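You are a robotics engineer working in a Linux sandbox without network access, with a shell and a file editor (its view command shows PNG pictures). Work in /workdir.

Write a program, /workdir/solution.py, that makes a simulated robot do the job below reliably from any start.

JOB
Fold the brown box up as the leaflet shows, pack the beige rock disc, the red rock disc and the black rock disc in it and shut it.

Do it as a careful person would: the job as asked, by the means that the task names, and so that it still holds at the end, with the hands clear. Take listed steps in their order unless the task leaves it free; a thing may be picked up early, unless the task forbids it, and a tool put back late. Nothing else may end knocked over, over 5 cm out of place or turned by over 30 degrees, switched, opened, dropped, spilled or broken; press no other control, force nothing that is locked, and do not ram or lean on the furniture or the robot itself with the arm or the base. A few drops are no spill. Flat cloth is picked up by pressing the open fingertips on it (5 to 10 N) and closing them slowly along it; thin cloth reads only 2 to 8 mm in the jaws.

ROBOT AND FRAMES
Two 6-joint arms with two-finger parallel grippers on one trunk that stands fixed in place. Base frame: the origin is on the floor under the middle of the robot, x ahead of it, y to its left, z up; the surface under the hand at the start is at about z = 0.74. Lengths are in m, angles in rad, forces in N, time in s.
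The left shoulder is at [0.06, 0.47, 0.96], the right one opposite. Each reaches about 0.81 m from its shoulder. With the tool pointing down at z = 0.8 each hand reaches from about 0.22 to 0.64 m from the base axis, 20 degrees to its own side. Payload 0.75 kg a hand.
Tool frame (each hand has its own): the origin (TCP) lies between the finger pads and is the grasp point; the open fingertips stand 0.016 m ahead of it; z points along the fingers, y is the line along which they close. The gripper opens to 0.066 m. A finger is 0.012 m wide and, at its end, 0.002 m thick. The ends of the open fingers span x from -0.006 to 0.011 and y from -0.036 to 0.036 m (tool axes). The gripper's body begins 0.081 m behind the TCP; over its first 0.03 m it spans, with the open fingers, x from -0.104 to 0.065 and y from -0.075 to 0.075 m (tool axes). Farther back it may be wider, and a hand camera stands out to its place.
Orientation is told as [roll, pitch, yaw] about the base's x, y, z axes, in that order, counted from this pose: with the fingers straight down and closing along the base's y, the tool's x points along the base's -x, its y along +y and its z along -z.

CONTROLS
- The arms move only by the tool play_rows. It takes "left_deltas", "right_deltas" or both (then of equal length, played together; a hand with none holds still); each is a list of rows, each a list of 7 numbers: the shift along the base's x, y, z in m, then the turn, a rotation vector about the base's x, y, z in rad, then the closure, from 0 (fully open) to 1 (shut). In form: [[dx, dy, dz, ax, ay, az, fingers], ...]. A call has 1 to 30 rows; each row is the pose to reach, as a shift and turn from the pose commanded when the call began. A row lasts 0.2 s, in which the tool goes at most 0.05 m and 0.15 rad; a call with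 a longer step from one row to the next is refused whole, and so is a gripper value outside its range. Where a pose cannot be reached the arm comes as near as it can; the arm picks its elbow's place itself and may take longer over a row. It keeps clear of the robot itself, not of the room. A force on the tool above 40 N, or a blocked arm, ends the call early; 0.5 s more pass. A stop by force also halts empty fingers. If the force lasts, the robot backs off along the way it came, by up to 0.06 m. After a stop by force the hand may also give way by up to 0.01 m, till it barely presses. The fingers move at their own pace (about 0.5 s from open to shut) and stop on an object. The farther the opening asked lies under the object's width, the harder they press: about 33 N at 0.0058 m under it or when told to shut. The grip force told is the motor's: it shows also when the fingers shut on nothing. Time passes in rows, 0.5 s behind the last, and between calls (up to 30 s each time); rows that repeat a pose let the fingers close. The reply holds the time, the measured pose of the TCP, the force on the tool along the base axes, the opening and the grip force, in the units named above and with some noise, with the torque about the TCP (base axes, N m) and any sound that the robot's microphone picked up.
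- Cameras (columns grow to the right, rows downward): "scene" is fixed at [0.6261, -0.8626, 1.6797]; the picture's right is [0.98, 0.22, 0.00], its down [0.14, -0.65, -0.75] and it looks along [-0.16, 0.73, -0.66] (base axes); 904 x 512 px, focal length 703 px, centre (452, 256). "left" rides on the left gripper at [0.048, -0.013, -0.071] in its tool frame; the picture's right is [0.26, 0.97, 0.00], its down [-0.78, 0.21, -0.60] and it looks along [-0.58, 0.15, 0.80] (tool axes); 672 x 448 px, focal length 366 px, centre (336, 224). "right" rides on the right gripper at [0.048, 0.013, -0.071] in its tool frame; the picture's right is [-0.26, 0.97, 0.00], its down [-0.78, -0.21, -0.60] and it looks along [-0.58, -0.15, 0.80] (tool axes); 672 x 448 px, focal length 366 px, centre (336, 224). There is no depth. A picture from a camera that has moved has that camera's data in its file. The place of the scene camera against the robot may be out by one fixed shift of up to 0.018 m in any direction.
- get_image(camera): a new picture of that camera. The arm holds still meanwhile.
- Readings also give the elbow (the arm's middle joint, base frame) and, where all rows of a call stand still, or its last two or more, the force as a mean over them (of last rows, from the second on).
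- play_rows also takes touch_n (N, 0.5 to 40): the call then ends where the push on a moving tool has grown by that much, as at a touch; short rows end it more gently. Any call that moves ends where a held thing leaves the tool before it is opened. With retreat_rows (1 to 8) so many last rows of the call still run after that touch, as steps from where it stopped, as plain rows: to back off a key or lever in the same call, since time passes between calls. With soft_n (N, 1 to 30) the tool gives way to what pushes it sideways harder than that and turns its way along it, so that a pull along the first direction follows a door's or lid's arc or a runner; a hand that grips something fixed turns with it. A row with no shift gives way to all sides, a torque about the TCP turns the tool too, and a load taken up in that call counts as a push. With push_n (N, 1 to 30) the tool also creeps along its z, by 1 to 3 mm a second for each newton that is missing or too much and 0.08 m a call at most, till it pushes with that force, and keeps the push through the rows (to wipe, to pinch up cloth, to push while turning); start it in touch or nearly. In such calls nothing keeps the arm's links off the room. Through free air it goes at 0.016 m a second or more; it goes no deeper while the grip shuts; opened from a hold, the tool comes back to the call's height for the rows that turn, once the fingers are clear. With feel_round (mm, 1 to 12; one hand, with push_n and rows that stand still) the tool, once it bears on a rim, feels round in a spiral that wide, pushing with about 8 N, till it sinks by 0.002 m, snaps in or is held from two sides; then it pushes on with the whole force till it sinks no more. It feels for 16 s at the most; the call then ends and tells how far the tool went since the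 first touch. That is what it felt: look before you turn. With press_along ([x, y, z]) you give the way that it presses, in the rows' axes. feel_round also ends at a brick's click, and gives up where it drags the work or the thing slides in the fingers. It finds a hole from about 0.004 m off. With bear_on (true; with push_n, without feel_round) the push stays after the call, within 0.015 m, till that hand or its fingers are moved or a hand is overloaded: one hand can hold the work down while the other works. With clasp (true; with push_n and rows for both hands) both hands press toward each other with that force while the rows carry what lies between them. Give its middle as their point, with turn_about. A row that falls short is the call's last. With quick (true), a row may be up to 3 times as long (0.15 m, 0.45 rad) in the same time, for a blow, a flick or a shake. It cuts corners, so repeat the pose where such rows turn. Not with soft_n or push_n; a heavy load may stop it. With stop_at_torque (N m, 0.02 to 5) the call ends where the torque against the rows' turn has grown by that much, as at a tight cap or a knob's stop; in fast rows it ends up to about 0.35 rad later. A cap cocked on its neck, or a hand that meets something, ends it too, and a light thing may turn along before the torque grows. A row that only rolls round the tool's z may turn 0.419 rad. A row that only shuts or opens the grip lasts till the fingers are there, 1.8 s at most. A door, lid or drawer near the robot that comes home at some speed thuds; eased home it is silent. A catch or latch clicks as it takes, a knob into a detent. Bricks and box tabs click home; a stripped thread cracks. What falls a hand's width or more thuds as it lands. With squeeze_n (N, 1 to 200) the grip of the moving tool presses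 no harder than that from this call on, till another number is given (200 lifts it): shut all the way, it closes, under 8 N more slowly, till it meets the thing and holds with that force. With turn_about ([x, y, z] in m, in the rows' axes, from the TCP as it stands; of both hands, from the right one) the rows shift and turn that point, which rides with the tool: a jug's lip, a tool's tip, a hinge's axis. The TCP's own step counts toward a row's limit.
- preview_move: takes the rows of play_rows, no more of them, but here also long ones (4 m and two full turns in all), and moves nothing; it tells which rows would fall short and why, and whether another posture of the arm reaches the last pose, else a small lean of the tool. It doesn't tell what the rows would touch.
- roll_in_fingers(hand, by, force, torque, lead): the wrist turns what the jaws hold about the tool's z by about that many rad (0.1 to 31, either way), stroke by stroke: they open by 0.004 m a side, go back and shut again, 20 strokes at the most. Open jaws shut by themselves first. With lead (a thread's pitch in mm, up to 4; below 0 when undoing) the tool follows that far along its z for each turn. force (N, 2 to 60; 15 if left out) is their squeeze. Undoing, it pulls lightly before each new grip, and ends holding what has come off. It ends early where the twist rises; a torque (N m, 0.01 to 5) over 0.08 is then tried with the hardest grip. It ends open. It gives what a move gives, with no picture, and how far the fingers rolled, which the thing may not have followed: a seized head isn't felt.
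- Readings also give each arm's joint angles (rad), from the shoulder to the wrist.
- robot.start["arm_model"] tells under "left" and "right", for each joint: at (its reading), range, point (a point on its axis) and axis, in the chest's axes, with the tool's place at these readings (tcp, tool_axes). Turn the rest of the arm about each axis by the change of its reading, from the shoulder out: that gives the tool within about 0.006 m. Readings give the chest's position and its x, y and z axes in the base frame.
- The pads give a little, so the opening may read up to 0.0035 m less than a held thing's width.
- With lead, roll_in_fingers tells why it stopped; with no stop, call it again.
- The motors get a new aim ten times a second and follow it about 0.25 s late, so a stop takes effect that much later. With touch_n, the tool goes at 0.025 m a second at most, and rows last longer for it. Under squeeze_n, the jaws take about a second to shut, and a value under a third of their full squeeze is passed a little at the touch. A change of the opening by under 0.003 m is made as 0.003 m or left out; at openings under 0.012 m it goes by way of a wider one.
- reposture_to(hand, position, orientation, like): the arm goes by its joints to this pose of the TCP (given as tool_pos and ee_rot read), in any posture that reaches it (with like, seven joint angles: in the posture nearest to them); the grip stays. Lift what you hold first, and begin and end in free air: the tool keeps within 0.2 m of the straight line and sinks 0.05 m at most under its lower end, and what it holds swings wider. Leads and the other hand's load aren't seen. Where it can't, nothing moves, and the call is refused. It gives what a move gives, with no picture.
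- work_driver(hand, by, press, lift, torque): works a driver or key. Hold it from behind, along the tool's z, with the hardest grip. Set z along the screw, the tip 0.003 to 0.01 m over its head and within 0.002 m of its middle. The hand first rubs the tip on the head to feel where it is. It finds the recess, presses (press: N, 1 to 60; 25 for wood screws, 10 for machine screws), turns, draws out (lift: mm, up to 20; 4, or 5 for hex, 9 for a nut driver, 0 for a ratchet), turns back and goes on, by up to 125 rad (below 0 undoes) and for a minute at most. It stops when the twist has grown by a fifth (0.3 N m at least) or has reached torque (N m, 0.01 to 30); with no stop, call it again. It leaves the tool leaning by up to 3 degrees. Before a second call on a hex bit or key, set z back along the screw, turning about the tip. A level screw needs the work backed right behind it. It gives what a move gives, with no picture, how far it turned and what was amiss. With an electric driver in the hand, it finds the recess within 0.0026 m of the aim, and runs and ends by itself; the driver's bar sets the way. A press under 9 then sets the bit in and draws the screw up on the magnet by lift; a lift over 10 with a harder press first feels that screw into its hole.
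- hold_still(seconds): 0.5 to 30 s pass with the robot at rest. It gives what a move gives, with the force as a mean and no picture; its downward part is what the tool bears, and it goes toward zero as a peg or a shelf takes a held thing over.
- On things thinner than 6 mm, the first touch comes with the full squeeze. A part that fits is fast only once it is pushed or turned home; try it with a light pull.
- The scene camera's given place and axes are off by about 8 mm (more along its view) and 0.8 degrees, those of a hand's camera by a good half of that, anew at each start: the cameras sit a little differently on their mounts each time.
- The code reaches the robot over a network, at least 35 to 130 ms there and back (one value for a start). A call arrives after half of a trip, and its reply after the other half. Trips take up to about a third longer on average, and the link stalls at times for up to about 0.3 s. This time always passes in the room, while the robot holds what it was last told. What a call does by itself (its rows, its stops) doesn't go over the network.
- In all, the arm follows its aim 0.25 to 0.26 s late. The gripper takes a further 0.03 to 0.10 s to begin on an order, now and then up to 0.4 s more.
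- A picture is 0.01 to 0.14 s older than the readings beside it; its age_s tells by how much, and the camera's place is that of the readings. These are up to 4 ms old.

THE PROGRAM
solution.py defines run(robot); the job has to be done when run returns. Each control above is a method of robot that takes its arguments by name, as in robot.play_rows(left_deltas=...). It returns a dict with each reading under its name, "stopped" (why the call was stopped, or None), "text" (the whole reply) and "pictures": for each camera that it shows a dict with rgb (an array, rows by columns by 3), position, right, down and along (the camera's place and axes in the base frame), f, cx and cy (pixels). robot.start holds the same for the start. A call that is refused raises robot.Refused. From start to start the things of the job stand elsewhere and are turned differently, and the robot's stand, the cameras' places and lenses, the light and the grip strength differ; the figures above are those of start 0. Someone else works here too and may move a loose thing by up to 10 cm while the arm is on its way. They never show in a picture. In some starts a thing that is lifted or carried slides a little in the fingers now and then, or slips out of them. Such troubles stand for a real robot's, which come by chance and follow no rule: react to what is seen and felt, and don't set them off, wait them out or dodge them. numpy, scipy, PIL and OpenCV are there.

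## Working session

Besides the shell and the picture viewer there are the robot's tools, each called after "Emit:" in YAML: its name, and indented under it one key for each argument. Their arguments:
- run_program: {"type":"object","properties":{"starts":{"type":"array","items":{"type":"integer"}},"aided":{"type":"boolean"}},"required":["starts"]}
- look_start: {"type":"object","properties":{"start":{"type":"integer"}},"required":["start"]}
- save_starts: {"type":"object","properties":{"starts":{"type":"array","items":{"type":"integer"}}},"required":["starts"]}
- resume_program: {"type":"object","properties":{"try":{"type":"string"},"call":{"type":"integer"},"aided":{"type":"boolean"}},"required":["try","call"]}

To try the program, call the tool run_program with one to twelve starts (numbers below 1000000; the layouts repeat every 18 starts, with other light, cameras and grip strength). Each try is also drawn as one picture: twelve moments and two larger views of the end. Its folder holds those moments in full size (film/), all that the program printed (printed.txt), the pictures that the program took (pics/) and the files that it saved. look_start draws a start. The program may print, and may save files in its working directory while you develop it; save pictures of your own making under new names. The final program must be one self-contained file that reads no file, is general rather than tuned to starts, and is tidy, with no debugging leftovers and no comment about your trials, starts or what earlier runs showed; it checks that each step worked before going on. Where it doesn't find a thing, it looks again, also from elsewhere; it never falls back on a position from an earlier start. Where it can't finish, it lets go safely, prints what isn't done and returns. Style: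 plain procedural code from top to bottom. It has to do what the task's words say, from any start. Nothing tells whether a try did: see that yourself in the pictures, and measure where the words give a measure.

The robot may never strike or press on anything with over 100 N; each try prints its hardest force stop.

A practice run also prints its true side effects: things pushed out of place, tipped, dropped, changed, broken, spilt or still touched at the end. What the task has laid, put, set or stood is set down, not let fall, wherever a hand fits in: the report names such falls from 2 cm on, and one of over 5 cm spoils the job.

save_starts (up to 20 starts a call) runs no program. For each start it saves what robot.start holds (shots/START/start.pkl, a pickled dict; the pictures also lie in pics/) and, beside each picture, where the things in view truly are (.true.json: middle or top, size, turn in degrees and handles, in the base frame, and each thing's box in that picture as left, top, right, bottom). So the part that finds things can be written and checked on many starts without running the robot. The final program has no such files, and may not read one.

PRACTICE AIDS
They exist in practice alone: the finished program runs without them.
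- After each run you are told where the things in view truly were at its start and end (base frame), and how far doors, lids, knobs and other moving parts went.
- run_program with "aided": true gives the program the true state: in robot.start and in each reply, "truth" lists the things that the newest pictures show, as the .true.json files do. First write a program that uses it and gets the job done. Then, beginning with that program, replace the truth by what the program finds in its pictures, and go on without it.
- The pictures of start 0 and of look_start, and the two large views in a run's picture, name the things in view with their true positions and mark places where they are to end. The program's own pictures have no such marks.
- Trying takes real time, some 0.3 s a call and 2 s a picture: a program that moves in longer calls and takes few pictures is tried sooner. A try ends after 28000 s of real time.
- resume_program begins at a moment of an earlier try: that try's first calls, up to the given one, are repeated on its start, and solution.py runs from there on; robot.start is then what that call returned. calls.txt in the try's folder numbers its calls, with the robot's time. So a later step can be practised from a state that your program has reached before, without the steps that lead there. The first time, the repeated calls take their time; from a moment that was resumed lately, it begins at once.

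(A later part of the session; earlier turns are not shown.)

```bash
cd /workdir && cat src/6_fold.py
```

```text
# ---------------------------------------------------------------- holding and shifting the box

def astride(point, outward, tilt, finger, s, psi):
    """Pose with a fingertip on a point and the jaws closing in the upright plane along outward.

    The hand leans inward by tilt and sideways by psi; s tells which finger is the outer one.
    """
    outward = np.array(outward, float)
    across = outward * cos(tilt) + UP * sin(tilt)
    return at(point, turn(across, np.radians(psi)) @ axes(outward * sin(tilt) - UP * cos(tilt), s * across), s * finger)


def at_side(side, out, y, z, tilt, finger, s, psi):
    """The same across a side wall's hinge, so far outside it."""
    return astride([-SIDE[side] * (96.5 + out), y, z], [-SIDE[side], 0, 0], tilt, finger, s, psi)


def either_way(leans):
    return [(s, psi) for s in (1, -1) for psi in leans]


def swung(pose, y, angle):
    """A pose turned about the line along X that lies on the table at y."""
    Q, point = turn(box_axes()[:, 0], np.radians(angle)), from_box([0, y, 0])
    return point + Q @ (pose[0] - point), Q @ pose[1]


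def riding(pose, place):
    """The poses of a hand that takes the box along to another place."""
    n = int(np.linalg.norm((place - S['place']) * [1, 1, 0.15]) / 0.008) + 2
    stops = [S['place'] + (place - S['place']) * k for k in np.linspace(0, 1, n)]
    return [(from_box(to_box(pose[0]), stop), box_axes(stop) @ box_axes().T @ pose[1]) for stop in stops]


def hold(hand, point, azimuth, tilt, width, force):
    """Holds the card down on the table with both fingertips."""
    def pose(s, up=0):
        return at([*point, CARD + up], axes(lean(azimuth, tilt), s * heading(azimuth + 90)))

    s, = choose(hand, [(1,), (-1,)], lambda s: [pose(s), pose(s, 50)])
    travel(hand, pose(s, 12), width, 75)
    trim(hand)
    press(hand, pose(s), force)


def hold_blank():
    park('left')
    hold('right', (15, -125), 115, 48, 50, 12)


def carry(place):
    """Takes a standing side wall with the left hand and slides the box to a place; the hand keeps hold."""
    def pose(side, s, psi, r=21):
        angle = S['folds'][side]
        return at_side(side, r * cos(angle), 0, HALF + 1 + r * sin(angle), angle - 90, 0, s, psi)

    way = choose('left', [(side, *way) for side in HANDS if S['folds'][side] > 50 for way in either_way(range(-30, 31, 10))],
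                 lambda *way: [pose(*way, 60)] + riding(pose(*way), place)[::2],
                 lambda side, s, psi: 0.02 * abs(psi) + (side == 'right'))
    travel('left', pose(*way, 60), 30)
    move('left', pose(*way))
    if not 0.8 < grip('left', 30) < 9:
        raise Trouble('the side wall is not in the jaws')
    path = riding(pose(*way), place)
    drive({'left': path + path[-1:]})
    S['place'] = place


# ---------------------------------------------------------------- side walls and ears

SIDE_HEIGHT = 43.3


def side_edge(angle):
    """The outer corner of a side wall's edge: how far outside its hinge, and how high over the base."""
    return np.array([SIDE_HEIGHT * cos(angle) + HALF * sin(angle), SIDE_HEIGHT * sin(angle) - HALF * cos(angle) - HALF])


def biting(side, tilt, width, s, psi, up=0):
    """Pose with the inner fingertip on the base, so placed that the open jaws span the side wall's edge."""
    inside = min(61 - side_edge(S['folds'][side])[0], 47)
    return at_side(side, -inside - 1, 0, CARD + 3 * abs(sin(psi)) + up, tilt, -width / 2 - 1 - (tilt > 0), s, psi)


def bite_stroke(start, inside):
    """Wall angle, lean and opening along a bite. The edge clings to the outer pad; a steep wall is then pushed over."""
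    stroke, height = [], max(side_edge(start)[1], 0)
    for angle in np.arange(start, 140, 0.5):
        edge = side_edge(angle) + [inside, 0]
        tilt = np.degrees(np.arctan2(edge[1], edge[0]) - np.arcsin(min(1, height / np.linalg.norm(edge))))
        if start > 36:
            tilt = np.clip(tilt, 37 * (angle - start) / (105 - start), 37)
        if tilt > 37:
            break
        width = edge @ [cos(tilt), sin(tilt)] if angle < 90 + tilt else (
            (inside * sin(angle) + HALF * cos(angle) + HALF) / sin(angle - tilt))
        stroke.append((angle, tilt, width))
    keys = stroke[:1]
    for key in stroke[1:-1]:
        if key[1] - keys[-1][1] > min(2.6, 0.8 + 0.4 * len(keys)) or keys[-1][2] - key[2] > 1.5:
            keys.append(key)
    return keys + stroke[-1:]


def bite_side(side):
    """With one fingertip standing on the base, the other pad takes the wall's edge and rocks it further up."""
    start = S['folds'][side]
    flat, steep, reach = start < 6, start > 36, side_edge(start)[0]
    first, span = -3 if flat else 1, min(61, 47 + reach)

    def rocked(tilt, width, under, force):
        return row(biting(side, tilt, min(width, OPEN), s, psi), min(width - under, OPEN), force, -s * width / 2)

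    s, psi = choose('left', either_way(range(-25, 26, 5)), lambda *way: [biting(side, t, 60, *way) for t in (-3, 12, 24, 37)],
                    lambda s, psi: 0.03 * abs(psi))
    travel('left', biting(side, first, OPEN, s, psi, 10 + side_edge(start)[1]), OPEN, 70)
    trim('left')
    press('left', biting(side, first, OPEN, s, psi), 20, -s * OPEN / 2)
    force = np.clip(20 + 0.8 * (22 - S['reading']['left_ft_force'][2]), 8, 30)
    drive({'left': [rocked(first, span, 8, force)] * 6}, 10 if flat else 5)
    stroke = bite_stroke(start, span - reach + np.clip(opening('left') - span + (1.5 if flat else 0.7), -5, 4))
    drive({'left': [rocked(tilt, width, 1.5 if steep else 6, force) for _, tilt, width in stroke + stroke[-1:] * 2]},
          11 if steep else None)
    rest, slack = 0.58 * (stroke[-1][0] - 12), np.clip(opening('left') - stroke[-1][2], -6, 3) + 2
    back = [(tilt, width + slack) for angle, tilt, width in stroke[::-1] if angle > rest - 4][::2]
    drive({'left': [rocked(*key, 0, 0.4 * force) for key in back[:1] + back]
           + [rocked(back[-1][0], back[-1][1] + more, 0, 0.2 * force) for more in (4, 8, 12)]})
    lift('left', 60)
    look({side: rest})


def can_bite(side):
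    return any(min(room('left', biting(side, tilt, 60, *way)) for tilt in (-3, 37)) > 0.6 for way in either_way(range(-25, 26, 5)))


def stand_side(side):
    for _ in range(9):
        if S['folds'][side] > 58:
            return
        bite_side(side)
    raise Trouble(f'the {side} side does not come up')


def crease_side(side, force):
    """The outer finger takes the standing wall over to the inside and presses it down there for a while."""
    def pose(angle, s, psi, out=0, up=0):
        r = np.interp(angle, [75, 136], [28, 34])
        return at_side(side, r * cos(angle) + HALF * sin(angle) + out, 0,
                       HALF + r * sin(angle) - HALF * cos(angle) + 3 * abs(sin(psi)) + up, 0, OPEN / 2, s, psi)

    start = min(S['folds'][side], 88)
    s, psi = choose('left', either_way(range(-25, 26, 5)),
                    lambda *way: [pose(start, *way, 14, 30), pose(start, *way, 14), pose(151, *way)], lambda s, psi: 0.03 * abs(psi))
    travel('left', pose(start, s, psi, 14, 10), OPEN)
    trim('left')
    drive({'left': [pose(start, s, psi, out) for out in (13, 7)] + [pose(a, s, psi) for a, in blend([[start], [136]], 5.5)]
           + [row(pose(136 + 15 * k, s, psi), None, force * k, s * OPEN / 2) for k in (0.25, 0.5, 0.75, 1, 1)]})
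    wait(10)
    drive({'left': [pose(a, s, psi) for a in np.linspace(151, 100, 7)] + [pose(100, s, psi, 12, up) for up in (5, 25, 50)]})
    look({side: 90, side + ' front ear': -20, side + ' back ear': -20})


def roll_ear(side, end):
    """Takes an ear by its faces and rolls it in as far as the finger between it and the wall allows."""
    name, sx, sy = f'{side} {end} ear', -SIDE[side], 1 if end == 'back' else -1
    start, wall = S['folds'][name], S['folds'][side]

    def pose(angle, s, slant, up=0):
        R, t = folded({side: np.interp(angle, [0, 40], [wall, 87]), name: angle})[name]
        Q = folded({side: 88, name: angle})[name][0]
        return at(R @ [sx * 120.5, sy * 89.3, 0] + t + UP * up, axes(Q @ [-sx * cos(slant), sy * sin(slant), 0], s * Q[:, 2]))

    way = choose('left', either_way((-10, 0, 10, 20)),
                 lambda *way: [pose(start, *way, 40)] + [pose(a, *way) for a in np.linspace(start, 158, 7)],
                 lambda s, slant: 0.017 * abs(slant))
    travel('left', pose(start, *way, 35), 36)
    trim('left')
    move('left', pose(start, *way))
    if 0.8 < grip('left', 16) < 9:
        drive({'left': [pose(a, *way) for a, in blend([[start], [158], [158]], 8)]})
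        wait(2)
        drive({'left': [pose(a, *way) for a, in blend([[158], [84]], 8)]})
        start = 82
    lift('left', 60, 24)
    look({name: start})


def tuck_ear(side, end, goal):
    """With one finger outside the wall, the other draws the rolled ear on, nearly flat against the wall."""
    name, sy = f'{side} {end} ear', 1 if end == 'back' else -1

    def jaws(y, inner, outer, s, psi, z=19):
        return row(at_side(side, inner, sy * (58.3 + y), z, 0, (inner - outer) / 2, s, psi), outer - inner)

    keys = [(16 + 48 * cos(S['folds'][name] - 6) / sin(S['folds'][name] - 6), -35, 15), (2, -35, 14), (-10, -35, 11),
            (-20, -31, 5), (-30, -23, 2), (-35, 42 * sin(goal) / cos(goal) - HALF, HALF)]
    back = [(-35, -18, 2), (-35, -26, 3), (-35, -34, 4), (-36, -42, 5), (-38, -49, 6), (-40, -55, 8)]
    way = choose('left', either_way(range(-15, 16, 5)),
                 lambda *way: [jaws(*keys[k], *way, z) for k in (0, 1, -1) for z in (19, 60)], lambda s, psi: 0.03 * abs(psi))
    travel('left', jaws(*keys[0], *way, 55)[:2], 50, 70)
    trim('left')
    drive({'left': [jaws(*keys[0], *way, z) for z in (42, 30)] + [jaws(*key, *way) for key in blend(keys + keys[-1:] * 5, 7)]
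           + [jaws(*key, *way) for key in back] + [jaws(*back[-1], *way, z) for z in (19, 30, 45, 60, 80)]})
    look({name: 88})


def fold_sides():
    look()
    for side in HANDS:
        if can_bite(side):
            stand_side(side)
    settle('ears')
    for side in HANDS:
        stand_side(side)
    hold_blank()
    for side in HANDS:
        for force in (15, 19, 23):
            if S['folds'][side] < 87:
                crease_side(side, force)
        if S['folds'][side] < 84:
            raise Trouble(f'the {side} side does not stay up')


def fold_ears():
    if tip('right')[2] > 20:
        look()
        settle('ears')
        hold_blank()
    for end in ('back', 'front'):
        for side in HANDS:
            name, goal = f'{side} {end} ear', 168 if end == 'back' else 164
            for _ in range(5):
                if S['folds'][name] < 60:
                    roll_ear(side, end)
                elif S['folds'][name] < 84:
                    tuck_ear(side, end, goal)
                    goal = min(goal + 3, 172)
            if S['folds'][name] < 80:
                raise Trouble(f'the {name} does not stay in')
    lift('right')


def settle(work):
    """Brings the box to where the arms can do a piece of work."""
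    place = work_place(work)
    if np.linalg.norm((place - S['place']) * [1, 1, 0.15]) > 0.012:
        carry(place)
        lift('left', 70, 30)
        look()


# ---------------------------------------------------------------- the front wall

def front_jaws(y, z, tilt, width, force=0, x=22):
    """Row for the right hand across the front wall, told by its lower, outer fingertip."""
    return row(astride([x, y, z], [0, 1, 0], tilt, -width / 2, 1, 27), width, force)


def front_stroke(keys, squeeze=None):
    drive({'right': [front_jaws(*key) for key in blend([(*key, 0)[:5] for key in keys + keys[-1:]], [4, 4, 2.5, 6, 6])]}, squeeze)


def raise_front():
    """The left hand tips the box up for one finger of the right to get under its front, which that then lifts."""
    carry(work_place('front'))
    look()
    grasp = S['aim']['left']
    tipping = [shifted(swung(grasp, 252, -5 * k), UP * 0.004 * k) for k in (0, 0.25, 0.5, 0.75, 1)]
    drive({'left': tipping + tipping[-1:]})
    travel('right', front_jaws(-180, 16, 50, 60)[:2], 60)
    trim('right')
    front_stroke([(-180, 16, 50, 60), (-165, 12, 50, 60), (-145, 9, 50, 60)], 20)
    drive({'left': tipping[::-1] + tipping[:1]})
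    lift('left', 70, 30)
    look({'front': 6, 'top': 3, 'inner': 2})
    hold_floor()
    front_stroke([(-146, 7, 50, 60), (-143, 14, 50, 56), (-135, 28, 50, 45), (-125, 41, 48, 35), (-113, 53, 45, 26),
                  (-99, 63, 42, 26), (-84, 70, 40, 26), (-70, 73, 38, 26), (-90, 66, 42, 26), (-112, 52, 45, 26),
                  (-135, 36, 45, 26), (-150, 25, 45, 26), (-172, 38, 45, 26), (-190, 30, 45, 26)])
    look({'front': 30, 'top': 0, 'inner': 0})


def hold_floor():
    hold('left', (-10, 24), -80, 25, 34, 14)


def roll_front():
    """From under the raised front, one finger rolls the inner wall over it, while the other stands the front up."""
    front_stroke([(-190, 30, 45, 26), (-170, 20, 45, 0), (-140, 18, 47, 0), (-127, 30, 47, 0), (-130, 33.5, 46, 20),
                  (-143, 21, 45, 55), (-133, 23, 45, 62), (-117, 26, 45, 64), (-100, 26, 45, 64), (-86, 23, 45, 64),
                  (-75, 20, 43, 62), (-66.5, 12, 44, 59), (-62.8, 11, 38, 53), (-62.8, 11, 25, 45), (-62.8, 11, 14.5, 36),
                  (-62.8, 11, 6.5, 26)], 12)
    wait(5)
    front_stroke([(-62.8, 11, 6.5, 26), (-67, 12, 2, 38, 3), (-67, 4, 0, 38, 10), (-62.5, 4, 0, 29, 6),
                  (-62.5, 4, 0, 14, 4), (-62.5, 4, 0, 8, 4)], 200)
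    if not 6 < opening('right') < 12:
        raise Trouble('the inner wall did not come down')


def click_front():
    """Draws the inner wall down along the front until its tabs click into their slots."""
    for _ in range(4):
        front_stroke([(-62.5, 4, 0, 8), (-64.5, 5, 0, 15), (-64.5, 18, 0, 15, -3), (-62, 14, 0, 8), (-62, 9, 0, 8, 12)], 12)
        if S['clicks'] >= 2:
            return
    raise Trouble('the tabs did not click')


def fold_front():
    look()
    if S['clicks'] < 2:
        raise_front()
        roll_front()
        click_front()
        front_stroke([(-62, 9, 0, 8), (-75, 9, 0, 33), (-75, 9, 0, 33), (-75, 60, 0, 33)], 200)
        lift('left')
        park('left')
    look({'front': 90, 'top': 82, 'inner': 97})
    travel('right', front_jaws(-57, 58, 0, 0)[:2], 0, 60)
    trim('right')
    press('right', front_jaws(-57, 46, 0, 0)[:2], 15)
    lift('right', 20)
    look({'front': 90, 'top': 88, 'inner': 92})


# ---------------------------------------------------------------- back wall, lid wings and flap

def on_wing(side, s, slant, back, lid, wing, up=0):
    name, sx = side + ' wing', -SIDE[side]
    z = np.array([-sx * sin(slant), -cos(slant), 0])
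    return on_panel(name, {'back': back, 'lid': lid, name: wing}, np.array([sx * 109, 183, 0]) - z * up, z, [0, 0, s])


def roll_wing(side, s, slant, back, lid, start, goal):
    """Rolls a wing that is in the left hand's jaws, and lets it go."""
    rest = 0.55 * (goal - 11)
    drive({'left': [on_wing(side, s, slant, back, lid, a) for a, in blend([[start], [goal], [goal]], 7)]})
    wait(3)
    drive({'left': [on_wing(side, s, slant, back, lid, a) for a, in blend([[goal], [rest], [rest]], 8)]})
    drive({'left': [row(on_wing(side, s, slant, back, lid, rest, up), 24) for up in (0, 0, 0, 10, 25, 45, 70, 90)]})
    look({side + ' wing': rest, 'back': back - 2, 'lid': lid - 8})


def take_front():
    travel('right', front_jaws(-72, 58, 0, 28)[:2], 28, 60)
    trim('right')
    move('right', front_jaws(-72, 12, 0, 28)[:2])
    if not 6 < grip('right', 25) < 12:
        raise Trouble('the front wall is not in the jaws')


def raise_lid():
    """Tips the box forward to get at the left wing, and by it folds the back wall and the lid; then rolls the wing."""
    bends = [(45, 0), (91, 0), (40, 65), (45, 30)]
    s, = choose('left', [(1,), (-1,)], lambda s: [swung(on_wing('left', s, 25, 0, 0, 0, up), -62.8, 45) for up in (45, 0)]
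                + [on_wing('left', s, 25, *key) for key in blend([(*b, 0) for b in bends] + [(45, 30, 135), (45, 30, 65)], 10)])
    grasp, flat = tool('right'), on_wing('left', s, 25, 0, 0, 0)
    drive({'right': [swung(grasp, -62.8, a) for a, in blend([[0], [45], [45]], 4)]})
    travel('left', swung(on_wing('left', s, 25, 0, 0, 0, 45), -62.8, 45), 46, 250)
    trim('left')
    move('left', swung(flat, -62.8, 45))
    caught = 0.8 < grip('left', 25) < 9
    tilts = [a for a, in blend([[45], [0], [0]], 3)]
    lowering = {'right': [swung(grasp, -62.8, a) for a in tilts] + [row(grasp, None, force) for force in (5, 10)]}
    if not caught:
        drive({'left': [row(swung(on_wing('left', s, 25, 0, 0, 0, up), -62.8, 45), 46) for up in (0, 0, 0, 20, 45)]})
        drive(lowering)
        raise Trouble('the left wing is not in the jaws')
    drive({**lowering, 'left': [swung(on_wing('left', s, 25, 45 - a, 0, 0), -62.8, a) for a in tilts]})
    for a, b, seconds in zip(bends, bends[1:], (4, 3, 0.5)):
        drive({'left': [on_wing('left', s, 25, *key, 0) for key in blend([a, b, b], 5)]})
        wait(seconds)
    roll_wing('left', s, 25, *bends[-1], 0, 135)


def take_wing(side):
    slant, goal = (25, 135) if side == 'left' else (10, 120)
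    folds = S['folds']['back'], S['folds']['lid']
    start = S['folds'][side + ' wing']
    s, = choose('left', [(1,), (-1,)], lambda s: [on_wing(side, s, slant, *folds, *key)
                                                  for key in blend([(start, 50), (start, 0), (goal, 0), (65, 0), (65, 90)], 15)])
    travel('left', on_wing(side, s, slant, *folds, start, 45), 40, 185)
    trim('left')
    move('left', on_wing(side, s, slant, *folds, start))
    if not 0.8 < grip('left', 25) < 9:
        raise Trouble(f'the {side} wing is not in the jaws')
    roll_wing(side, s, slant, *folds, start, goal)


def tuck_wing(side, goal):
    """With one finger behind the lid, the other draws the rolled wing on, nearly flat against the lid."""
    name, sx = side + ' wing', -SIDE[side]

    def jaws(x, inner, outer, s, psi, up=0):
        return row(on_panel('lid', S['folds'], [sx * (92.6 + x), 182 + up, (inner + outer) / 2],
                            [sx * sin(psi), -cos(psi), 0], [0, 0, s]), inner - outer)

    keys = [(20 + 34 * cos(S['folds'][name] - 5), 22, -14), (4, 25, -11), (-6, 25, -6), (-15, 22, -3), (-23, 15, -HALF),
            (-26, HALF - 31 * sin(goal) / cos(goal), -HALF)]
    back = [(-25, 12, -2), (-26, 20, -3), (-28, 30, -5), (-30, 42, -10)]
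    way = choose('left', either_way(range(-10, 11, 5)),
                 lambda *way: [jaws(*key, *way, up) for key in (keys[0], keys[-1], back[-1]) for up in (0, 85)],
                 lambda s, psi: 0.03 * abs(psi))
    travel('left', jaws(*keys[0], *way, 40)[:2], 36, 185)
    trim('left')
    drive({'left': [jaws(*keys[0], *way, up) for up in (25, 10)] + [jaws(*key, *way) for key in blend(keys + keys[-1:] * 8, 5)]
           + [jaws(*key, *way) for key in back] + [jaws(*back[-1], *way, up) for up in (0, 15, 35, 60, 85)]})
    look({name: 90})


def fold_wing(side):
    name, goal = side + ' wing', 168
    for _ in range(5):
        if S['folds'][name] < 45:
            take_wing(side)
        elif S['folds'][name] < 84:
            tuck_wing(side, goal)
            goal = 171
    if S['folds'][name] < 82:
        raise Trouble(f'the {name} does not stay in')


def roll_flap(goal):
    """Rolls the flap only so far that it will still spring against the front wall, which keeps the lid shut."""
    start = S['folds']['back'], S['folds']['lid'], S['folds']['flap']

    def pose(s, back, lid, flap, r=18):
        return on_panel('flap', {'back': back, 'lid': lid, 'flap': flap}, [-10, 218 + r, 0], [sin(15), -cos(15), 0], [0, 0, s])

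    end = 24, 20, 0.55 * (goal - 14)
    keys = blend([start, (8, 3, 60), (8, 3, goal), (8, 3, goal), end, end], 5.5)
    s, = choose('left', [(1,), (-1,)], lambda s: [pose(s, *start, 63)] + [pose(s, *key) for key in keys] + [pose(s, *end, 68)])
    travel('left', pose(s, *start, 63), 40, 200)
    trim('left')
    move('left', pose(s, *start))
    if not 0.8 < grip('left', 25) < 9:
        raise Trouble('the flap is not in the jaws')
    drive({'left': [pose(s, *key) for key in keys] + [row(pose(s, *end, r), 26) for r in (18, 18, 18, 28, 43, 68)]})
    look({'back': 18, 'lid': 22, 'flap': end[2]})


def fold_lid():
    look()
    take_front()
    if S['folds']['back'] + S['folds']['lid'] < 25:
        raise_lid()
    else:
        drive({'right': [row(S['aim']['right'], None, force) for force in (5, 10)]})
    fold_wing('left')
    place = work_place('lid')
    path = riding(S['aim']['right'], place)
    drive({'right': path + [row(path[-1], None, 8)] * 2})
    S['place'] = place
    lift('right', 70, 30)
    look()
    hold('right', (30, 4), 112, 31, 64, 20)
    fold_wing('right')
    for goal in (130, 135, 140):
        if S['folds']['flap'] < 52:
            roll_flap(goal)
    if S['folds']['flap'] < 52:
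        raise Trouble('the flap does not stay bent')
    lift('right')
    park('left', 150)
```

```bash
cd /workdir && cat src/7_pack.py dev/tail.py dev/build.py; cat last.sh; ls dev runs | head -200
```

```text
# ---------------------------------------------------------------- packing and shutting

def pack_disc(colour, seat):
    """Takes a disc from where it lies and sets it down on a seat in the box."""
    def pose(bottom, azimuth, tilt, s, up=0):
        R = axes(lean(azimuth, tilt), s * heading(azimuth + 90))
        return bottom + (UP * (3 + 4 * sin(tilt) + up) + heading(azimuth) * 6 * sin(tilt) / cos(tilt)) * 1e-3 - R @ TIP, R

    def taking(tilt, s, azimuth, up=0):
        outward = bottom - JOINT_POINTS[1] * [1, -1, 1]
        return pose(bottom, np.degrees(np.arctan2(outward[1], outward[0])), tilt, s, up)

    def laying(tilt, s, azimuth, up=0):
        return pose(from_box([*seat, CARD]), np.degrees(S['place'][2]) + azimuth, tilt, s, up)

    bottom = find_disc(colour)
    way = choose('right', [(tilt, s, azimuth) for tilt in range(15, 51, 5) for s in (1, -1) for azimuth in (90, 100, 110)],
                 lambda *way: [taking(*way), taking(*way, 70), laying(*way, 70), laying(*way)],
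                 lambda tilt, s, azimuth: 0.02 * tilt + 0.005 * abs(azimuth - 90))
    travel('right', taking(*way, 30), 64, 85)
    move('right', taking(*way), 10)
    if not 36 < grip('right', 28) < 45:
        raise Trouble(f'the {colour} disc is not in the jaws')
    drive({'right': route('right', laying(*way, 30), 85)})
    S['bias']['right'] = S['bias']['right'] + 0.5 * joint_error('right')
    move('right', laying(*way, -1), 6)
    lift('right', 75, opening('right') + 9)


def pack():
    look()
    for colour, seat in (('beige', (-48, 22)), ('red', (48, 22)), ('black', (0, 12))):
        pack_disc(colour, seat)


def shut():
    """The left hand draws the lid over; the right holds the box, then turns the flap in so that it passes the rim."""
    def on_lid(s, back, lid, tilt, short, off=0):
        R, t = folded({'back': back, 'lid': lid})['lid']
        point = R @ [-15, 218 - short, -HALF - off] + t + np.array([0, cos(tilt), sin(tilt)]) * np.clip((180 - back - lid) / 5, 0, 4)
        return at(point, axes(lean(90, tilt), [s, 0, 0]))

    def at_rim(s, y, z, tilt=20):
        return at([40, y, z], axes(lean(90, tilt), [s, 0, 0]))

    look()
    back, lid = S['folds']['back'], S['folds']['lid']
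    r, = choose('right', [(1,), (-1,)], lambda s: [at_rim(s, -55, z, 35) for z in (47, 77)],
                lambda s: 0.5 * (at_rim(s, -55, 47, 35)[1][2, 0] > 0))
    travel('right', at_rim(r, -55, 59, 35), 50, 80)
    trim('right')
    press('right', at_rim(r, -55, 47, 35), 10)
    keys = blend([(back, lid, -40, 30, 12), (back + 15, lid + 12, -40, 30, 3), (80, lid + 10, -30, 27, 0), (90, 34, -22, 22, 0),
                  (90, 43, -22, 20, 0), (90, 56, -25, 22, 0), (90, 56, -25, 22, 0)], 3)
    s, = choose('left', [(1,), (-1,)], lambda s: [on_lid(s, *key) for key in keys[::2]],
                lambda s: 0.5 * (box_axes()[:, 1] @ on_lid(s, *keys[-1])[1][:, 0] > 0))
    travel('left', shifted(on_lid(s, *keys[0]), box_axes() @ [0, 0.04, 0.02]), 50, 150)
    move('left', on_lid(s, *keys[0]))
    drive({'left': [on_lid(s, *key) for key in keys]})
    drive({'right': [S['aim']['right']] * 2 + [at_rim(r, *key) for key in ((-60, 53, 34), (-72, 57, 33), (-84, 60, 30))]})
    drive({'left': [row(on_lid(s, 90, *key), None, 2) for key in blend([(56, -25, 22), (65, -35, 24), (65, -35, 24)], 2)],
           'right': [at_rim(r, -84, 60, tilt) for tilt in (28, 26, 24, 22, 20)]})
    S['bias']['right'] = S['bias']['right'] + 0.5 * joint_error('right')
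    drive({'right': [row(at_rim(r, *key), None, np.array([0, 4, 0])) for key in blend([(-84, 60), (-66, 55), (-52, 50), (-52, 50)], 3)],
           'left': [row(on_lid(s, 90, 65, -35, 24), None, np.array([0, -1.5, -3]))]})
    drive({'left': [row(on_lid(s, 90, a, -35, 26), None, np.array([0, -1.5, -4])) for a in (67, 69, 71, 73, 75, 77, 77)]})
    drive({'right': [at_rim(r, *key) for key in ((-57, 51), (-65, 53), (-80, 60), (-100, 85))]})
    drive({'left': [row(on_lid(s, 90, a, -35, 26), None, 5) for a in (79, 81, 83, 85, 87, 90, 90, 90)]})
    lift('left')
    for hand in HANDS:
        park(hand)
    wait(5)
    look({'back': 88, 'lid': 92, 'flap': 87})
    if S['folds']['back'] + S['folds']['lid'] < 173:
        raise Trouble('the lid did not stay shut')


# ---------------------------------------------------------------- the job

def vantage(hand, point, distance, yaw, roll, pitch):
    """Pose from which a hand's camera looks at a point."""
    R = from_rotvec(UP * yaw) @ Rotation.from_euler('xy', [roll, pitch]).as_matrix() @ DOWN
    sight = unit([-0.422, 0.112 * SIDE[hand], 0.921])
    return point - R @ (sight * distance + [0.048, -0.013 * SIDE[hand], -0.071]), R


def survey():
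    """Finds the flat blank, and uses it as a pattern to calibrate the arms and cameras."""
    fit, S['place'] = search_blank(picture('scene'))
    if fit < 0.5:
        raise Trouble('the blank is not to be seen')
    pics, chance = [], np.random.default_rng(S['tries'])
    for hand in HANDS:
        views = 0
        for _ in range(2000):
            pose = vantage(hand, from_box([0, chance.uniform(0, 100), 0]), chance.uniform(0.2, 0.32),
                           chance.uniform(-1.2, 1.2) + 0.55 - 0.35 * SIDE[hand], chance.uniform(-0.6, 0.6), chance.uniform(-0.4, 0.7))
            ends = pose[0] - np.outer([0, 0.15], pose[1][:, 2])
            if pose[0][2] < TABLE + 0.08 or ends[:, 0].min() < 0.27 or to_box(ends)[:, 1].max() > 150:
                continue
            if min(min(room(hand, p) for p in between(S['aim'][hand], pose, 0.03)), room(hand, pose)) < 1:
                continue
            move(hand, pose, 35)
            S['bias'][hand] = S['bias'][hand] + 0.35 * joint_error(hand)
            pics.append(picture(hand))
            views += 1
            if views == 7:
                break
        park(hand)
    pics.append(picture('scene'))
    calibrate(pics)
    for hand in HANDS:
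        S['aim'][hand] = forward(hand, inverse(hand, S['aim'][hand])[0] + S['calibration'][hand][:6])[:2]
        S['bent'][hand] = inverse(hand, S['aim'][hand])[0]
    map_table(pics[-1])


def withdraw():
    """Lets go of everything and takes both hands up and away."""
    wait(0.5)
    for hand in HANDS:
        take_stock(hand)
        pose = S['aim'][hand]
        drive({hand: [row(pose, min(opening(hand) + 16, OPEN))] * 3}, 200)
    for hand in HANDS:
        pose = S['aim'][hand]
        if pose[0][2] < TABLE + 0.2:
            move(hand, shifted(pose, -0.06 * pose[1][:, 2]))
        park(hand, 160)


def begin(robot):
    S.clear()
    S.update(robot=robot, reading=robot.start, clicks=0, tries=0, green={}, folds=dict.fromkeys(NAMES[1:], 0.), adrift=set(),
             calibration={'left': np.zeros(12), 'right': np.zeros(12), 'scene': np.zeros(6)}, aim={}, bent={}, command={},
             width=dict.fromkeys(HANDS, OPEN), bias=dict.fromkeys(HANDS, np.zeros(6)), sense=dict.fromkeys(HANDS, np.zeros(6)))
    for hand in HANDS:
        take_stock(hand)
    for hand in HANDS:
        park(hand)


STEPS = (('finding the blank', survey), ('folding the sides', fold_sides), ('folding the ears', fold_ears),
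         ('folding the front wall', fold_front), ('folding the lid', fold_lid), ('packing the discs', pack),
         ('shutting the box', shut))


def run(robot):
    begin(robot)
    for index, (title, step) in enumerate(STEPS):
        for S['tries'] in range(3):
            try:
                step()
                break
            except (Trouble, robot.Refused) as trouble:
                print(f'Trouble while {title}: {trouble}')
                withdraw()
        else:
            print('Not done: ' + ', '.join(title for title, _ in STEPS[index:]))
            return
    print('The box is folded, packed and shut.')
# ================= development tail =================
import pickle, copy, time, traceback, os
np.set_printoptions(precision=1, suppress=True, linewidth=230)
D = dict(n=0, looks=[], states={}, truth={}, shots=[], use_truth=False, resume=None, job=None, stop_after=None, first=0, depth=0, keep=True)
TRUE_NAMES = {'left side': 'left', 'right side': 'right', 'front wall': 'front', 'wall top': 'top', 'inner wall': 'inner',
              'back wall': 'back', 'lid flap': 'flap', 'left lid wing': 'left wing', 'right lid wing': 'right wing'}
_call, _look, _run = call, look, run


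def call(name, **arguments):
    D['n'] += 1
    try:
        reply = _call(name, **arguments)
    except S['robot'].Refused:
        D['n'] -= 1
        raise
    if name == 'get_image':
        for t in reply.get('truth') or []:
            D['truth'][t['name'] if t['name'] != 'rock disc' else 'disc %d' % len(D['truth'])] = t
        c = arguments['camera']; shot = reply['pictures'][c]
        D['shots'].append(dict({k: v for k, v in shot.items() if k != 'rgb'}, name=c, joints=None if c == 'scene' else joints(c),
                               png=cv2.imencode('.png', shot['rgb'])[1]))
    else:
        extra = [l for l in reply['text'].split('\n') if not l.startswith(('t:', 'left_', 'right_', 'chest', 'left joints', 'right joints', 'stops so far', 'stopped in'))]
        if reply['stopped'] or extra:
            print('      >>', D['n'], name, reply['stopped'], extra)
    return reply


def true_state():
    T = D['truth']
    folds = {TRUE_NAMES.get(k[10:], k[10:]): t['now'] for k, t in T.items() if 'now' in t and k.startswith('brown box ')}
    pairs = [(p, T[n].get('pivot', T[n]['centre'])[:2]) for n, p in (('brown box', (0, 0)), ('brown box right side', (.0965, 0)), ('brown box left side', (-.0965, 0)),
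             ('brown box front wall', (0, -.0615)), ('brown box back wall', (0, .0615))) if n in T]
    if len(pairs) < 3:
        return None, folds
    A, B = (np.array(v) for v in zip(*pairs)); a, b = A - A.mean(0), B - B.mean(0)
    y = np.arctan2((a[:, 0] * b[:, 1] - a[:, 1] * b[:, 0]).sum(), (a * b).sum())
    return np.r_[B.mean(0) - turn(UP, y)[:2, :2] @ A.mean(0), y], folds


def snapshot():
    return copy.deepcopy({k: ({a: b for a, b in v.items() if a not in ('pictures', 'truth')} if k == 'reading' else v) for k, v in S.items() if k != 'robot'})


def look(expected={}, *a, **k):
    before = snapshot(); D['truth'], D['shots'] = {}, []; t = time.process_time(); trouble = None
    try:
        _look(expected, *a, **k)
    except Trouble as e:
        trouble = e
    for c in ('scene', 'left') if D['use_truth'] else ():
        if not any(s['name'] == c for s in D['shots']):
            picture(c)
    place, folds = true_state()
    if D['keep']:
        D['looks'].append(dict(n=D['n'], by=sys_name(), state=before, expected=dict(expected), shots=D['shots'], place=place, folds=folds,
                               discs=[t['centre'] for k, t in D['truth'].items() if k.startswith('disc ') and 'tray' not in k]))
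    old = D.setdefault('folds', {}); shown = {n: '%.0f' % v + ('(%+.0f)' % (S['folds'][n] - v) if abs(S['folds'][n] - v) > 2.5 else '') for n, v in folds.items()
                                              if abs(v - old.get(n, 0)) > 1.5 or (abs(S['folds'][n] - v) > 5 and not D['use_truth'])}
    old.update({n: folds[n] for n in shown})
    k3 = np.array([1e3, 1e3, 57.3])
    print('    %d look' % D['n'], 'moved', (S['place'] if place is None or not D['use_truth'] else place) * k3 - before['place'] * k3,
          *(() if place is None or D['use_truth'] else ('err', (S['place'] - place) * k3)),
          ', '.join(n + ' ' + v for n, v in shown.items()) if folds else {n: round(S['folds'][n]) for n in expected}, 'cpu %.1f' % (time.process_time() - t))
    if D['use_truth']:
        S['folds'].update(folds)
        S['place'] = S['place'] if place is None else place
    elif trouble:
        raise trouble


def sys_name():
    return traceback.extract_stack()[-3].name


def traced(f):
    def g(*a, **k):
        if f.__name__ not in ('drive',):
            D['states'][D['n']] = D['states'].get(D['n']) or snapshot()
        print('%d t=%.0f %s%s' % (D['n'], S['reading'].get('t', 0), f.__name__, tuple(np.round(x * [1, 1, 57.3], 3).tolist() if isinstance(x, np.ndarray) else x for x in a if not callable(x))), flush=True)
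        return f(*a, **k)
    return g


for _n in D.get('traced', 'hold carry bite_side crease_side roll_ear tuck_ear raise_front roll_front click_front take_front raise_lid take_wing tuck_wing roll_flap pack_disc withdraw'.split()):
    globals()[_n] = traced(globals()[_n])
STEPS = tuple((t, traced(f)) for t, f in STEPS)


def note(hand, tag=''):
    w = opening(hand)
    print('      .', D['n'], tag, hand, tip(hand, w / 2), tip(hand, -w / 2), 'w %.1f' % w, 'F', np.array(S['reading'][hand + '_ft_force']) @ box_axes(),
          'err', (tool(hand)[0] - S['aim'][hand][0]) @ box_axes() * 1e3)


_grip, _press, _begin, _calibrate = grip, press, begin, calibrate


def grip(hand, force):
    w = _grip(hand, force); print('      grip %s %.1f' % (hand, w), (tool(hand)[0] - S['aim'][hand][0]) @ box_axes() * 1e3); return w


def calibrate(pics):
    D['looks'].append(dict(n=D['n'], by='calibrate', state=snapshot(), shots=D['shots']))
    _calibrate(pics); place, _ = true_state()
    print('calibrated', {h: np.degrees(S['calibration'][h][:6]) for h in HANDS}, S['place'] * [1e3, 1e3, 57.3], '' if place is None else (S['place'] - place) * [1e3, 1e3, 57.3])


def begin(robot):
    if not D['resume']:
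        return _begin(robot)
    folder, D['n'] = D['resume']
    S.update(pickle.load(open('/workdir/runs/%s/states.pkl' % folder, 'rb'))[D['n']], robot=robot)


def run(robot):
    global STEPS
    STEPS = STEPS[D['first']:D['stop_after']]
    try:
        if D['job']:
            begin(robot); D['job']()
        else:
            _run(robot)
    except Trouble as e:
        print('TROUBLE', e)
    except Exception:
        traceback.print_exc(file=__import__('sys').stdout)
    D['states'][D['n']] = snapshot()
    print('END calls', D['n'], 't', S['reading'].get('t'))
    pickle.dump(D['states'], open('states.pkl', 'wb')); pickle.dump(D['looks'], open('looks.pkl', 'wb'))
import glob,sys
src=''.join(open(f).read() for f in sorted(glob.glob('/workdir/src/[0-9]_*.py')))
open('/workdir/dev/sol.py','w').write(src)
if len(sys.argv)>1:
    tail='' if sys.argv[1]=='final' else '\n\n'+open('/workdir/dev/tail.py').read()+'\n'+'\n'.join(sys.argv[2:])+'\n'
    open('/workdir/solution.py','w').write(src.rstrip('\n')+'\n'+tail)
#!/bin/sh
cat $(ls -d /workdir/runs/* | tail -1)/printed.txt
dev:
__pycache__
boxm.py
build.py
dry.py
dry2.py
kin.py
lay.pkl
lib.py
maps.pkl
ops.py
pnp.pkl
rect.py
regions.pkl
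regions2.pkl
sol.py
sol_frozen.py
st.py
t1.py
t2.py
t20.py
t21.py
t3.py
t30.py
t31.py
t32.py
t4.py
t40.py
t41.py
t5.py
t50.py
t51.py
t52.py
t53.py
t6.py
t60.py
t61.py
t7.py
t70.py
t71.py
t72.py
t73.py
t74.py
t75.log
t75.py
t8.py
t9.py
tail.py

runs:
002_start17
003_start17
004_start0
004_start17
004_start3
005_start17
006_start17
007_start17
008_start17
009_start17
010_start17
011_start17
012_start17
013_start17
014_start17
015_start17
016_start17
017_start17
018_start17
019_start17
020_start17
021_start17
022_start17
023_start17
024_start17
025_start17
026_start17
027_start17
028_start17
029_start17
030_start17
031_start17
032_start17
033_start17
034_start17
035_start17
036_start17
037_start17
038_start17
039_start17
040_start17
041_start17
042_start17
043_start17
044_start17
045_start17
046_start17
047_start17
048_start17
049_start17
050_start17
051_start17
052_start17
053_start17
054_start17
055_start17
056_start17
057_start17
058_start17
059_start17
060_start17
061_start17
062_start17
063_start17
064_start17
065_start17
066_start17
067_start17
068_start17
069_start17
070_start17
071_start17
072_start17
073_start17
074_start17
075_start17
076_start17
077_start17
078_start17
079_start17
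080_start17
081_start17
```

```bash
cd /workdir && cat runs/080_start17/printed.txt | cut -c1-220; ls runs/080_start17 runs/080_start17/pics | head -30; cat dev/dry2.py dev/t71.py
```

```text
6 t=9 survey()
calibrated {'left': array([ 0.1,  0.2, -0.3, -0.6,  1.2,  1.7]), 'right': array([-1.6, -0.2,  0. ,  5.1,  0.4,  2.9])} [322.1  98.2 -52.7] [-1.3  2.  -0.1]
38 t=67 fold_sides()
    40 look moved [ 1.1 -1.8  0.1]  cpu 0.1
40 t=67 bite_side('left',)
    51 look moved [ 6.  -6.9  0.1] left 22 cpu 0.1
51 t=94 bite_side('left',)
      >> 57 play_rows stopped in row 2 (left hand): the force on the tool passed its limit at 42 N (the readings are from after the stop); the commanded pose is now the measured one []
Trouble while folding the sides: stopped in row 2 (left hand): the force on the tool passed its limit at 42 N (the readings are from after the stop); the commanded pose is now the measured one
57 t=107 withdraw()
68 t=126 fold_sides()
    70 look moved [ 3.9 -4.7  0.2] left 37(-15) cpu 0.1
70 t=126 bite_side('left',)
    83 look moved [ 4.9 -5.9 -0.2] left 75 cpu 0.1
83 t=156 carry([0.368, 0.13, -32.002],)
      grip left 1.8 [-0.2  0.1 -0.1]
    90 look moved [ 1.8 -2.  -0.5]  cpu 0.1
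90 t=168 bite_side('right',)
    101 look moved [-1.8  1.   0.5] right 3(+20) cpu 0.1
101 t=188 bite_side('right',)
    112 look moved [-4.2  3.   0.1] right 21 cpu 0.1
112 t=207 bite_side('right',)
    123 look moved [-9.2  4.2  1. ] right 31(+5) cpu 0.1
123 t=226 bite_side('right',)
    132 look moved [-9.8  5.8  0.3] right 39(+4) cpu 0.1
132 t=242 bite_side('right',)
    144 look moved [-6.8  2.   0.1] right 70(+4) cpu 0.1
145 t=271 hold('right', (15, -125), 115, 48, 50, 12)
149 t=281 crease_side('left', 15)
    158 look moved [0. 0. 0.] left 91, left front ear -23(+3), left back ear -23(+3) cpu 0.1
158 t=308 crease_side('right', 15)
    167 look moved [0. 0. 0.] right 89, right front ear -18, right back ear -18 cpu 0.1
167 t=332 fold_ears()
167 t=332 roll_ear('left', 'back')
      grip left 2.2 [-1.3 -0.3 -2. ]
    179 look moved [ 0.6  0.  -0. ] left back ear 85(-3), left 88(+3) cpu 0.1
179 t=360 roll_ear('right', 'back')
      grip left 2.2 [-1.5  0.4 -2. ]
    189 look moved [ 0.2 -0.6 -0.3] right back ear 84, right 86(+4) cpu 0.1
189 t=384 tuck_ear('right', 'back', 168)
    196 look moved [-0.8  0.4  0.4] right back ear 92(-4) cpu 0.1
196 t=397 roll_ear('left', 'front')
Trouble while folding the ears: the left arm has no room to work here
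196 t=397 withdraw()
207 t=421 fold_ears()
    209 look moved [ -3.1 -14.5  -0.3]  cpu 0.1
209 t=421 carry([0.368, 0.13, -32.002],)
      grip left 1.8 [-1.6 -0.6 -2.9]
    216 look moved [ 1.  -2.2 -0.2]  cpu 0.1
217 t=441 hold('right', (15, -125), 115, 48, 50, 12)
222 t=453 roll_ear('left', 'front')
      grip left 2.2 [-0.   0.7 -2.5]
    235 look moved [-0.4  0.2  0.2] left front ear 82 cpu 0.1
235 t=481 tuck_ear('left', 'front', 164)
    243 look moved [ 1.6 -1.  -0.5] left front ear 89 cpu 0.1
243 t=496 roll_ear('right', 'front')
      grip left 2.2 [-1.6 -0.3 -1.4]
    256 look moved [ 4.  -1.  -1.5] right front ear 83 cpu 0.1
256 t=524 tuck_ear('right', 'front', 164)
    264 look moved [-2.   1.2  0.7] right 84, right front ear 91(-3) cpu 0.1
265 t=541 fold_front()
    267 look moved [0. 0. 0.]  cpu 0.1
267 t=541 raise_front()
267 t=541 carry([0.335, 0.08, -35.003],)
      grip left 1.8 [-2.4 -0.1 -2.6]
    273 look moved [ 2.8 -0.2  0.3]  cpu 0.1
    283 look moved [ 1.2 -0.2 -0.3] front 2(+4), left 90 cpu 0.1
283 t=566 hold('left', (-10, 24), -80, 25, 34, 14)
    292 look moved [ 0.6 -0.2  0. ] front 27(+3) cpu 0.1
292 t=594 roll_front()
      >> 294 play_rows stopped in row 30 (right hand): the held thing left the tool; the commanded pose is now the measured one []
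      >> 295 play_rows stopped in row 9 (right hand): the held thing left the tool; the commanded pose is now the measured one []
297 t=620 click_front()
      >> 300 play_rows None ['heard: click, click']
    305 look moved [-0.4 -3.4  0.4] top 82, front 89, right 90(-6) cpu 0.1
    315 look moved [0. 0. 0.] top 85(+3) cpu 0.1
315 t=651 fold_lid()
    317 look moved [0. 0. 0.]  cpu 0.1
317 t=651 take_front()
      grip right 8.4 [ 2.4 -0.4 -2.9]
323 t=660 raise_lid()
      grip left 1.8 [4.1 6.3 7.3]
    343 look moved [ 4.2 -6.8 -0.2] left wing 66, back 44, lid 16(+6) cpu 0.1
343 t=711 tuck_wing('left', 168)
      >> 348 play_rows stopped in row 20 (left hand): the held thing left the tool; the commanded pose is now the measured one []
    351 look moved [ 4.6 -0.4 -2.1] left wing 89, lid 20(-4), back 35(+9), inner 95(-3) cpu 0.1
    355 look moved [3.6 2.8 0.2] back 38(-4) cpu 0.1
355 t=732 hold('right', (30, 4), 112, 31, 64, 20)
361 t=745 take_wing('right',)
      grip left 2.2 [ -0.7  -5.1 -20.6]
    375 look moved [-3.4 -3.8  0.8] back 31(+6), right wing 60 cpu 0.1
375 t=771 tuck_wing('right', 168)
      >> 380 play_rows stopped in row 23 (left hand): the held thing left the tool; the commanded pose is now the measured one []
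    383 look moved [-16.   -9.8  14.4] back 38(-7), right wing 76(+14), lid 17 cpu 0.1
383 t=787 tuck_wing('right', 171)
    393 look moved [-11.2 -15.6  14.7]  cpu 0.1
393 t=802 tuck_wing('right', 171)
    401 look moved [  1.  -25.2  16. ] back 44(-5) cpu 0.1
401 t=815 tuck_wing('right', 171)
    408 look moved [17.2 13.   7.9] back 41(+3), lid 15(+3) cpu 0.1
Trouble while folding the lid: the right wing does not stay in
408 t=828 withdraw()
419 t=846 fold_lid()
    421 look moved [-4.6 -6.5 -2.6]  cpu 0.1
421 t=846 take_front()
Trouble while folding the lid: a pose is out of the right arm's reach
421 t=846 withdraw()
430 t=856 fold_lid()
    432 look moved [0. 0. 0.]  cpu 0.1
432 t=856 take_front()
Trouble while folding the lid: a pose is out of the right arm's reach
432 t=856 withdraw()
Not done: folding the lid, packing the discs, shutting the box
END calls 441 t 866.2
runs/080_start17:
calls.txt
film
film.png
looks.pkl
pics
printed.txt
solution.py
states.pkl

runs/080_start17/pics:
000_left.json
000_left.png
000_right.json
000_right.png
000_scene.json
000_scene.png
008_scene.json
008_scene.png
010_left.json
010_left.png
013_left.json
013_left.png
015_left.json
015_left.png
018_left.json
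018_left.png
020_left.json
020_left.png
023_left.json
"""runs the program against a stand-in robot that follows its aims exactly"""
import sys,pickle,time; sys.path.insert(0,'/workdir/dev')
import sol; from sol import *
np.set_printoptions(precision=2,suppress=True,linewidth=220)
class Refused(Exception): pass
class Dry:
    Refused=Refused
    def __init__(s):
        s.t=0; s.n=0; s.low=9; s.log=[]
        s.start={h+'_joint angles':list(np.insert(inverse(h,PARK[h])[0],2,0)) for h in HANDS}
    def reply(s):
        r=dict(stopped=None,text='',t=s.t); s.n+=1
        for h in HANDS:
            r[h+'_joint angles']=list(np.insert(inverse(h,S['aim'][h])[0],2,0)); r[h+'_ft_force']=[0,0,20]
            r[h+'_grip_width']=max(S['width'][h],S.get('thing',2.6) if h=='left' else S.get('thingr',8.5))*1e-3
        if S['width']['right']==8: r['text']='heard: click, click'
        return r
    def play_rows(s,**k):
        s.t+=0.2*len(k.get('left_deltas') or k['right_deltas'])+0.5; return s.reply()
    def hold_still(s,seconds): s.t+=seconds; return s.reply()
    def reposture_to(s,**k): return s.reply()
_cf=sol.command_for
def command_for(hand,pose,push=None,finger=0.):
    r=np.r_[reserves(hand,pose),gap(hand,pose,S['aim'][OTHER[hand]])/0.025+0.3]; rb=S['robot']
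    f=sys._getframe(1); names=[]
    while f and len(names)<6: names.append(f.f_code.co_name); f=f.f_back
    names=[n for n in names if n not in('drive','move','<listcomp>','trim','press','grip','lift','front_stroke')]
    rb.log.append((hand,'/'.join(names[:2]),r,pose)); return _cf(hand,pose,push,finger)
sol.command_for=command_for
def worst(rb,lim=0.7):
    out={}
    for h,n,r,_ in rb.log: out[h,n]=np.minimum(out.get((h,n),r),r)
    return {k:v for k,v in out.items() if v.min()<lim}
def fresh(place,folds={}):
    rb=Dry(); begin(rb); S['place']=np.array(place,float); S['folds'].update(folds); return rb
if __name__=='__main__':
    L=pickle.load(open('/workdir/dev/lay.pkl','rb'))
    rb=fresh(L[int(sys.argv[1])]['box'])
    for title,step in STEPS[1:]:
        t=time.time(); S['thingr']=40 if step is pack else 8.5; step(); print(title,'sim',round(rb.t),'calls',rb.n,'cpu',round(time.time()-t,1))
        for k,v in worst(rb).items(): print('    ',k,v)
        rb.log=[]
from dry2 import *
import sol,itertools
def choose(hand, options, poses, cost=lambda *option: 0):
    rated=[]
    for option in options:
        path=poses(*option); q=np.array([inverse(hand,pose)[0] for pose in path])
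        least=min(min(room(hand,pose) for pose in path),1)-2*(abs(np.diff(q,axis=0)).max()>2)
        rated.append((3*least-cost(*option)-0.05*abs(q[:,5]).max(),least,option))
    S['last']=max(rated); return max(rated)[2]
sol.choose=choose
def cf(hand,pose,push=None,finger=0.):
    r=np.r_[reserves(hand,pose),gap(hand,pose,S['aim'][OTHER[hand]])/0.025+0.3]; rb=S['robot']
    f=sys._getframe(1); names=[]
    while f and len(names)<7: names.append(f.f_code.co_name); f=f.f_back
    names=[n for n in names if n not in('drive','move','trim','press','grip','lift','front_stroke')]
    rb.log.append((hand,'/'.join(names[:2]),r,pose)); S['aim'][hand]=pose; return pose
sol.command_for=cf
UPS={'left':88,'right':88}; EARS={**UPS,**{f'{a} {b} ear':88 for a in HANDS for b in('front','back')}}
FRONT={**EARS,'front':90,'top':88,'inner':92}
def stage(name,place,verbose=False):
    place=np.array(place,float); sol.work_place=lambda w:place
    if name=='ears':
        rb=fresh(place); rb.log=[]; fold_sides(); fold_ears()
    if name=='front':
        rb=fresh(place,EARS); rb.log=[]; fold_front()
    if name=='tip':
        rb=fresh(place,FRONT); rb.log=[]; take_front(); raise_lid(); fold_wing('left')
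    if name=='lid':
        rb=fresh(place,{**FRONT,'back':40,'lid':23,'left wing':86}); rb.log=[]; hold('right',(15,18),115,28,64,20); fold_wing('right'); roll_flap(130)
    if name=='shut':
        rb=fresh(place,{**FRONT,'back':18,'lid':22,'left wing':86,'right wing':86,'flap':62}); rb.log=[]; shut()
    if verbose:
        for k,v in worst(rb,1.0).items(): print('    ',k,v)
    return rb
if __name__=='__main__':
    for n,p in (('ears',(0.368,0.13,-32)),('ears',(0.354,0.126,-36.5)),('front',(0.335,0.08,-35)),('tip',(0.335,0.08,-35)),('lid',(0.315,0.108,-35)),('shut',(0.315,0.108,-35))):
        t=time.time(); print(n,p); stage(n,(p[0],p[1],np.radians(p[2])),True); print(time.time()-t)
```

```bash
cd /workdir && grep -n "^def " dev/ops.py | head -80; python3 - <<'E'
import re
s=open('/workdir/dev/ops.py').read()
i=s.rfind('def bite')
print(s[i:i+3500])
E
```

```text
6:def plane_pose(c,x,z,t,y,s,psi=0):
12:def angles(cam='scene'):
17:def rep(h,tag,c=None,s=1,cam=None):
23:def best(h,options,poses,cost=lambda o:0):
30:def edge_of(L,d):
32:def pinch_path(L,a,th0,goal,tmax=37):
45:def thin(path,dt=2.6,dw=0.0015):
50:def pinch(h,name,th0,goal,N=20,hold=2,H1=10):
72:def carry(h,name,th,pose,Y=0.0):
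82:def fold(h,name,goal,want,tries=4,th=0):
87:def guarded(f):
92:def panel_frame(name,ang):
94:def ear(h,side,end,goal=168,th0=0):
106:def hold(h,p,az,tilt,w=0.05,N=12,s=None):
111:def unhold(h,park=True):
115:def yz_pose(X,y,z,t,w,s,psi=0):
119:def dense(way,d=4.,dt=2.5):
124:def yzrep(h,s,tag='',cam='scene'):
127:def drag(pose,h='left',N=14):
136:def sweep(h,name,th0,goal=166,into=0.002):
150:def trace(h,way,cuts,X=0.04,s=1,psi=20,cam='scene',**kw):
155:def prefold(goal=100,X=0.045):
163:def brace(h='left',w=0.044,t=7,N=20,Y=0.026):
174:def crease(h,name,th0,goal=151,N=17,dwell=12):
186:def carry2(h,pose,under=None,name='left',th=88,Y=0.0):
200:def nip(h,side,end,goal=163,th0=60):
214:def low(p,w=26):
217:def tuck(h,side,end,goal=163,th0=0,z=0.019,dwell=2):
231:def pivot(z,t,w,Y=-62.5):
235:def trace2(h,way,cuts,X,s,psi,N=None,cam='scene',**kw):
240:def tipped(T,tilt):
242:def on(name,ang,p,z,y,off=0,tilt=0,axes_of=None):
245:def lidang(): return {'back':S['true'].get('back wall',0),'lid':S['true'].get('lid',0)}
246:def blend(keys,steps):
251:def wing_pose(side,s,l,back,lid,th,up=0,tilt=0):
254:def wing_roll(h,side,s,l,a,work,goal):
259:def wing(h,side,goal=135,l=25):
264:def wing_tuck(h,side,goal=166,th0=65,dwell=2):
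274:def slide(h,pose):
279:def flap(h,goal=172,r=20,N=12,psi=15):
294:def let_go(h,w=0.03,up=0.07):
296:def pack(h,p,slot):
307:def grip_front(h,X,psi=27):
311:def hold_rim(h,X=0.04,w=0.05,N=10):
316:def shut(h,X=-0.015,w=0.05):
331:def lid_pose(s,X,b,l,t,c,off=0):
334:def rim_pose(s,X,y,z,tilt=35): return at([X,y*1e-3,z*1e-3],axes(lean(90,tilt),[s,0,0]))
335:def sign(h): return int(np.sign(dirB([1,0,0])@S['aim'][h][1][:,1]))
336:def flap_roll(h,goal=130,r=18,psi=15,work=(8,3)):
344:def shut1(h,X=-0.015,w=0.05):
350:def flap_pose(s,X,b,l,f,r,off,tilt):
353:def hook(s,X,b,l,D,beta,off=0,w=0.062):
357:def hook_end(l,delta=10,w=62):
360:def hook_end(l,z=35,w=62):
```

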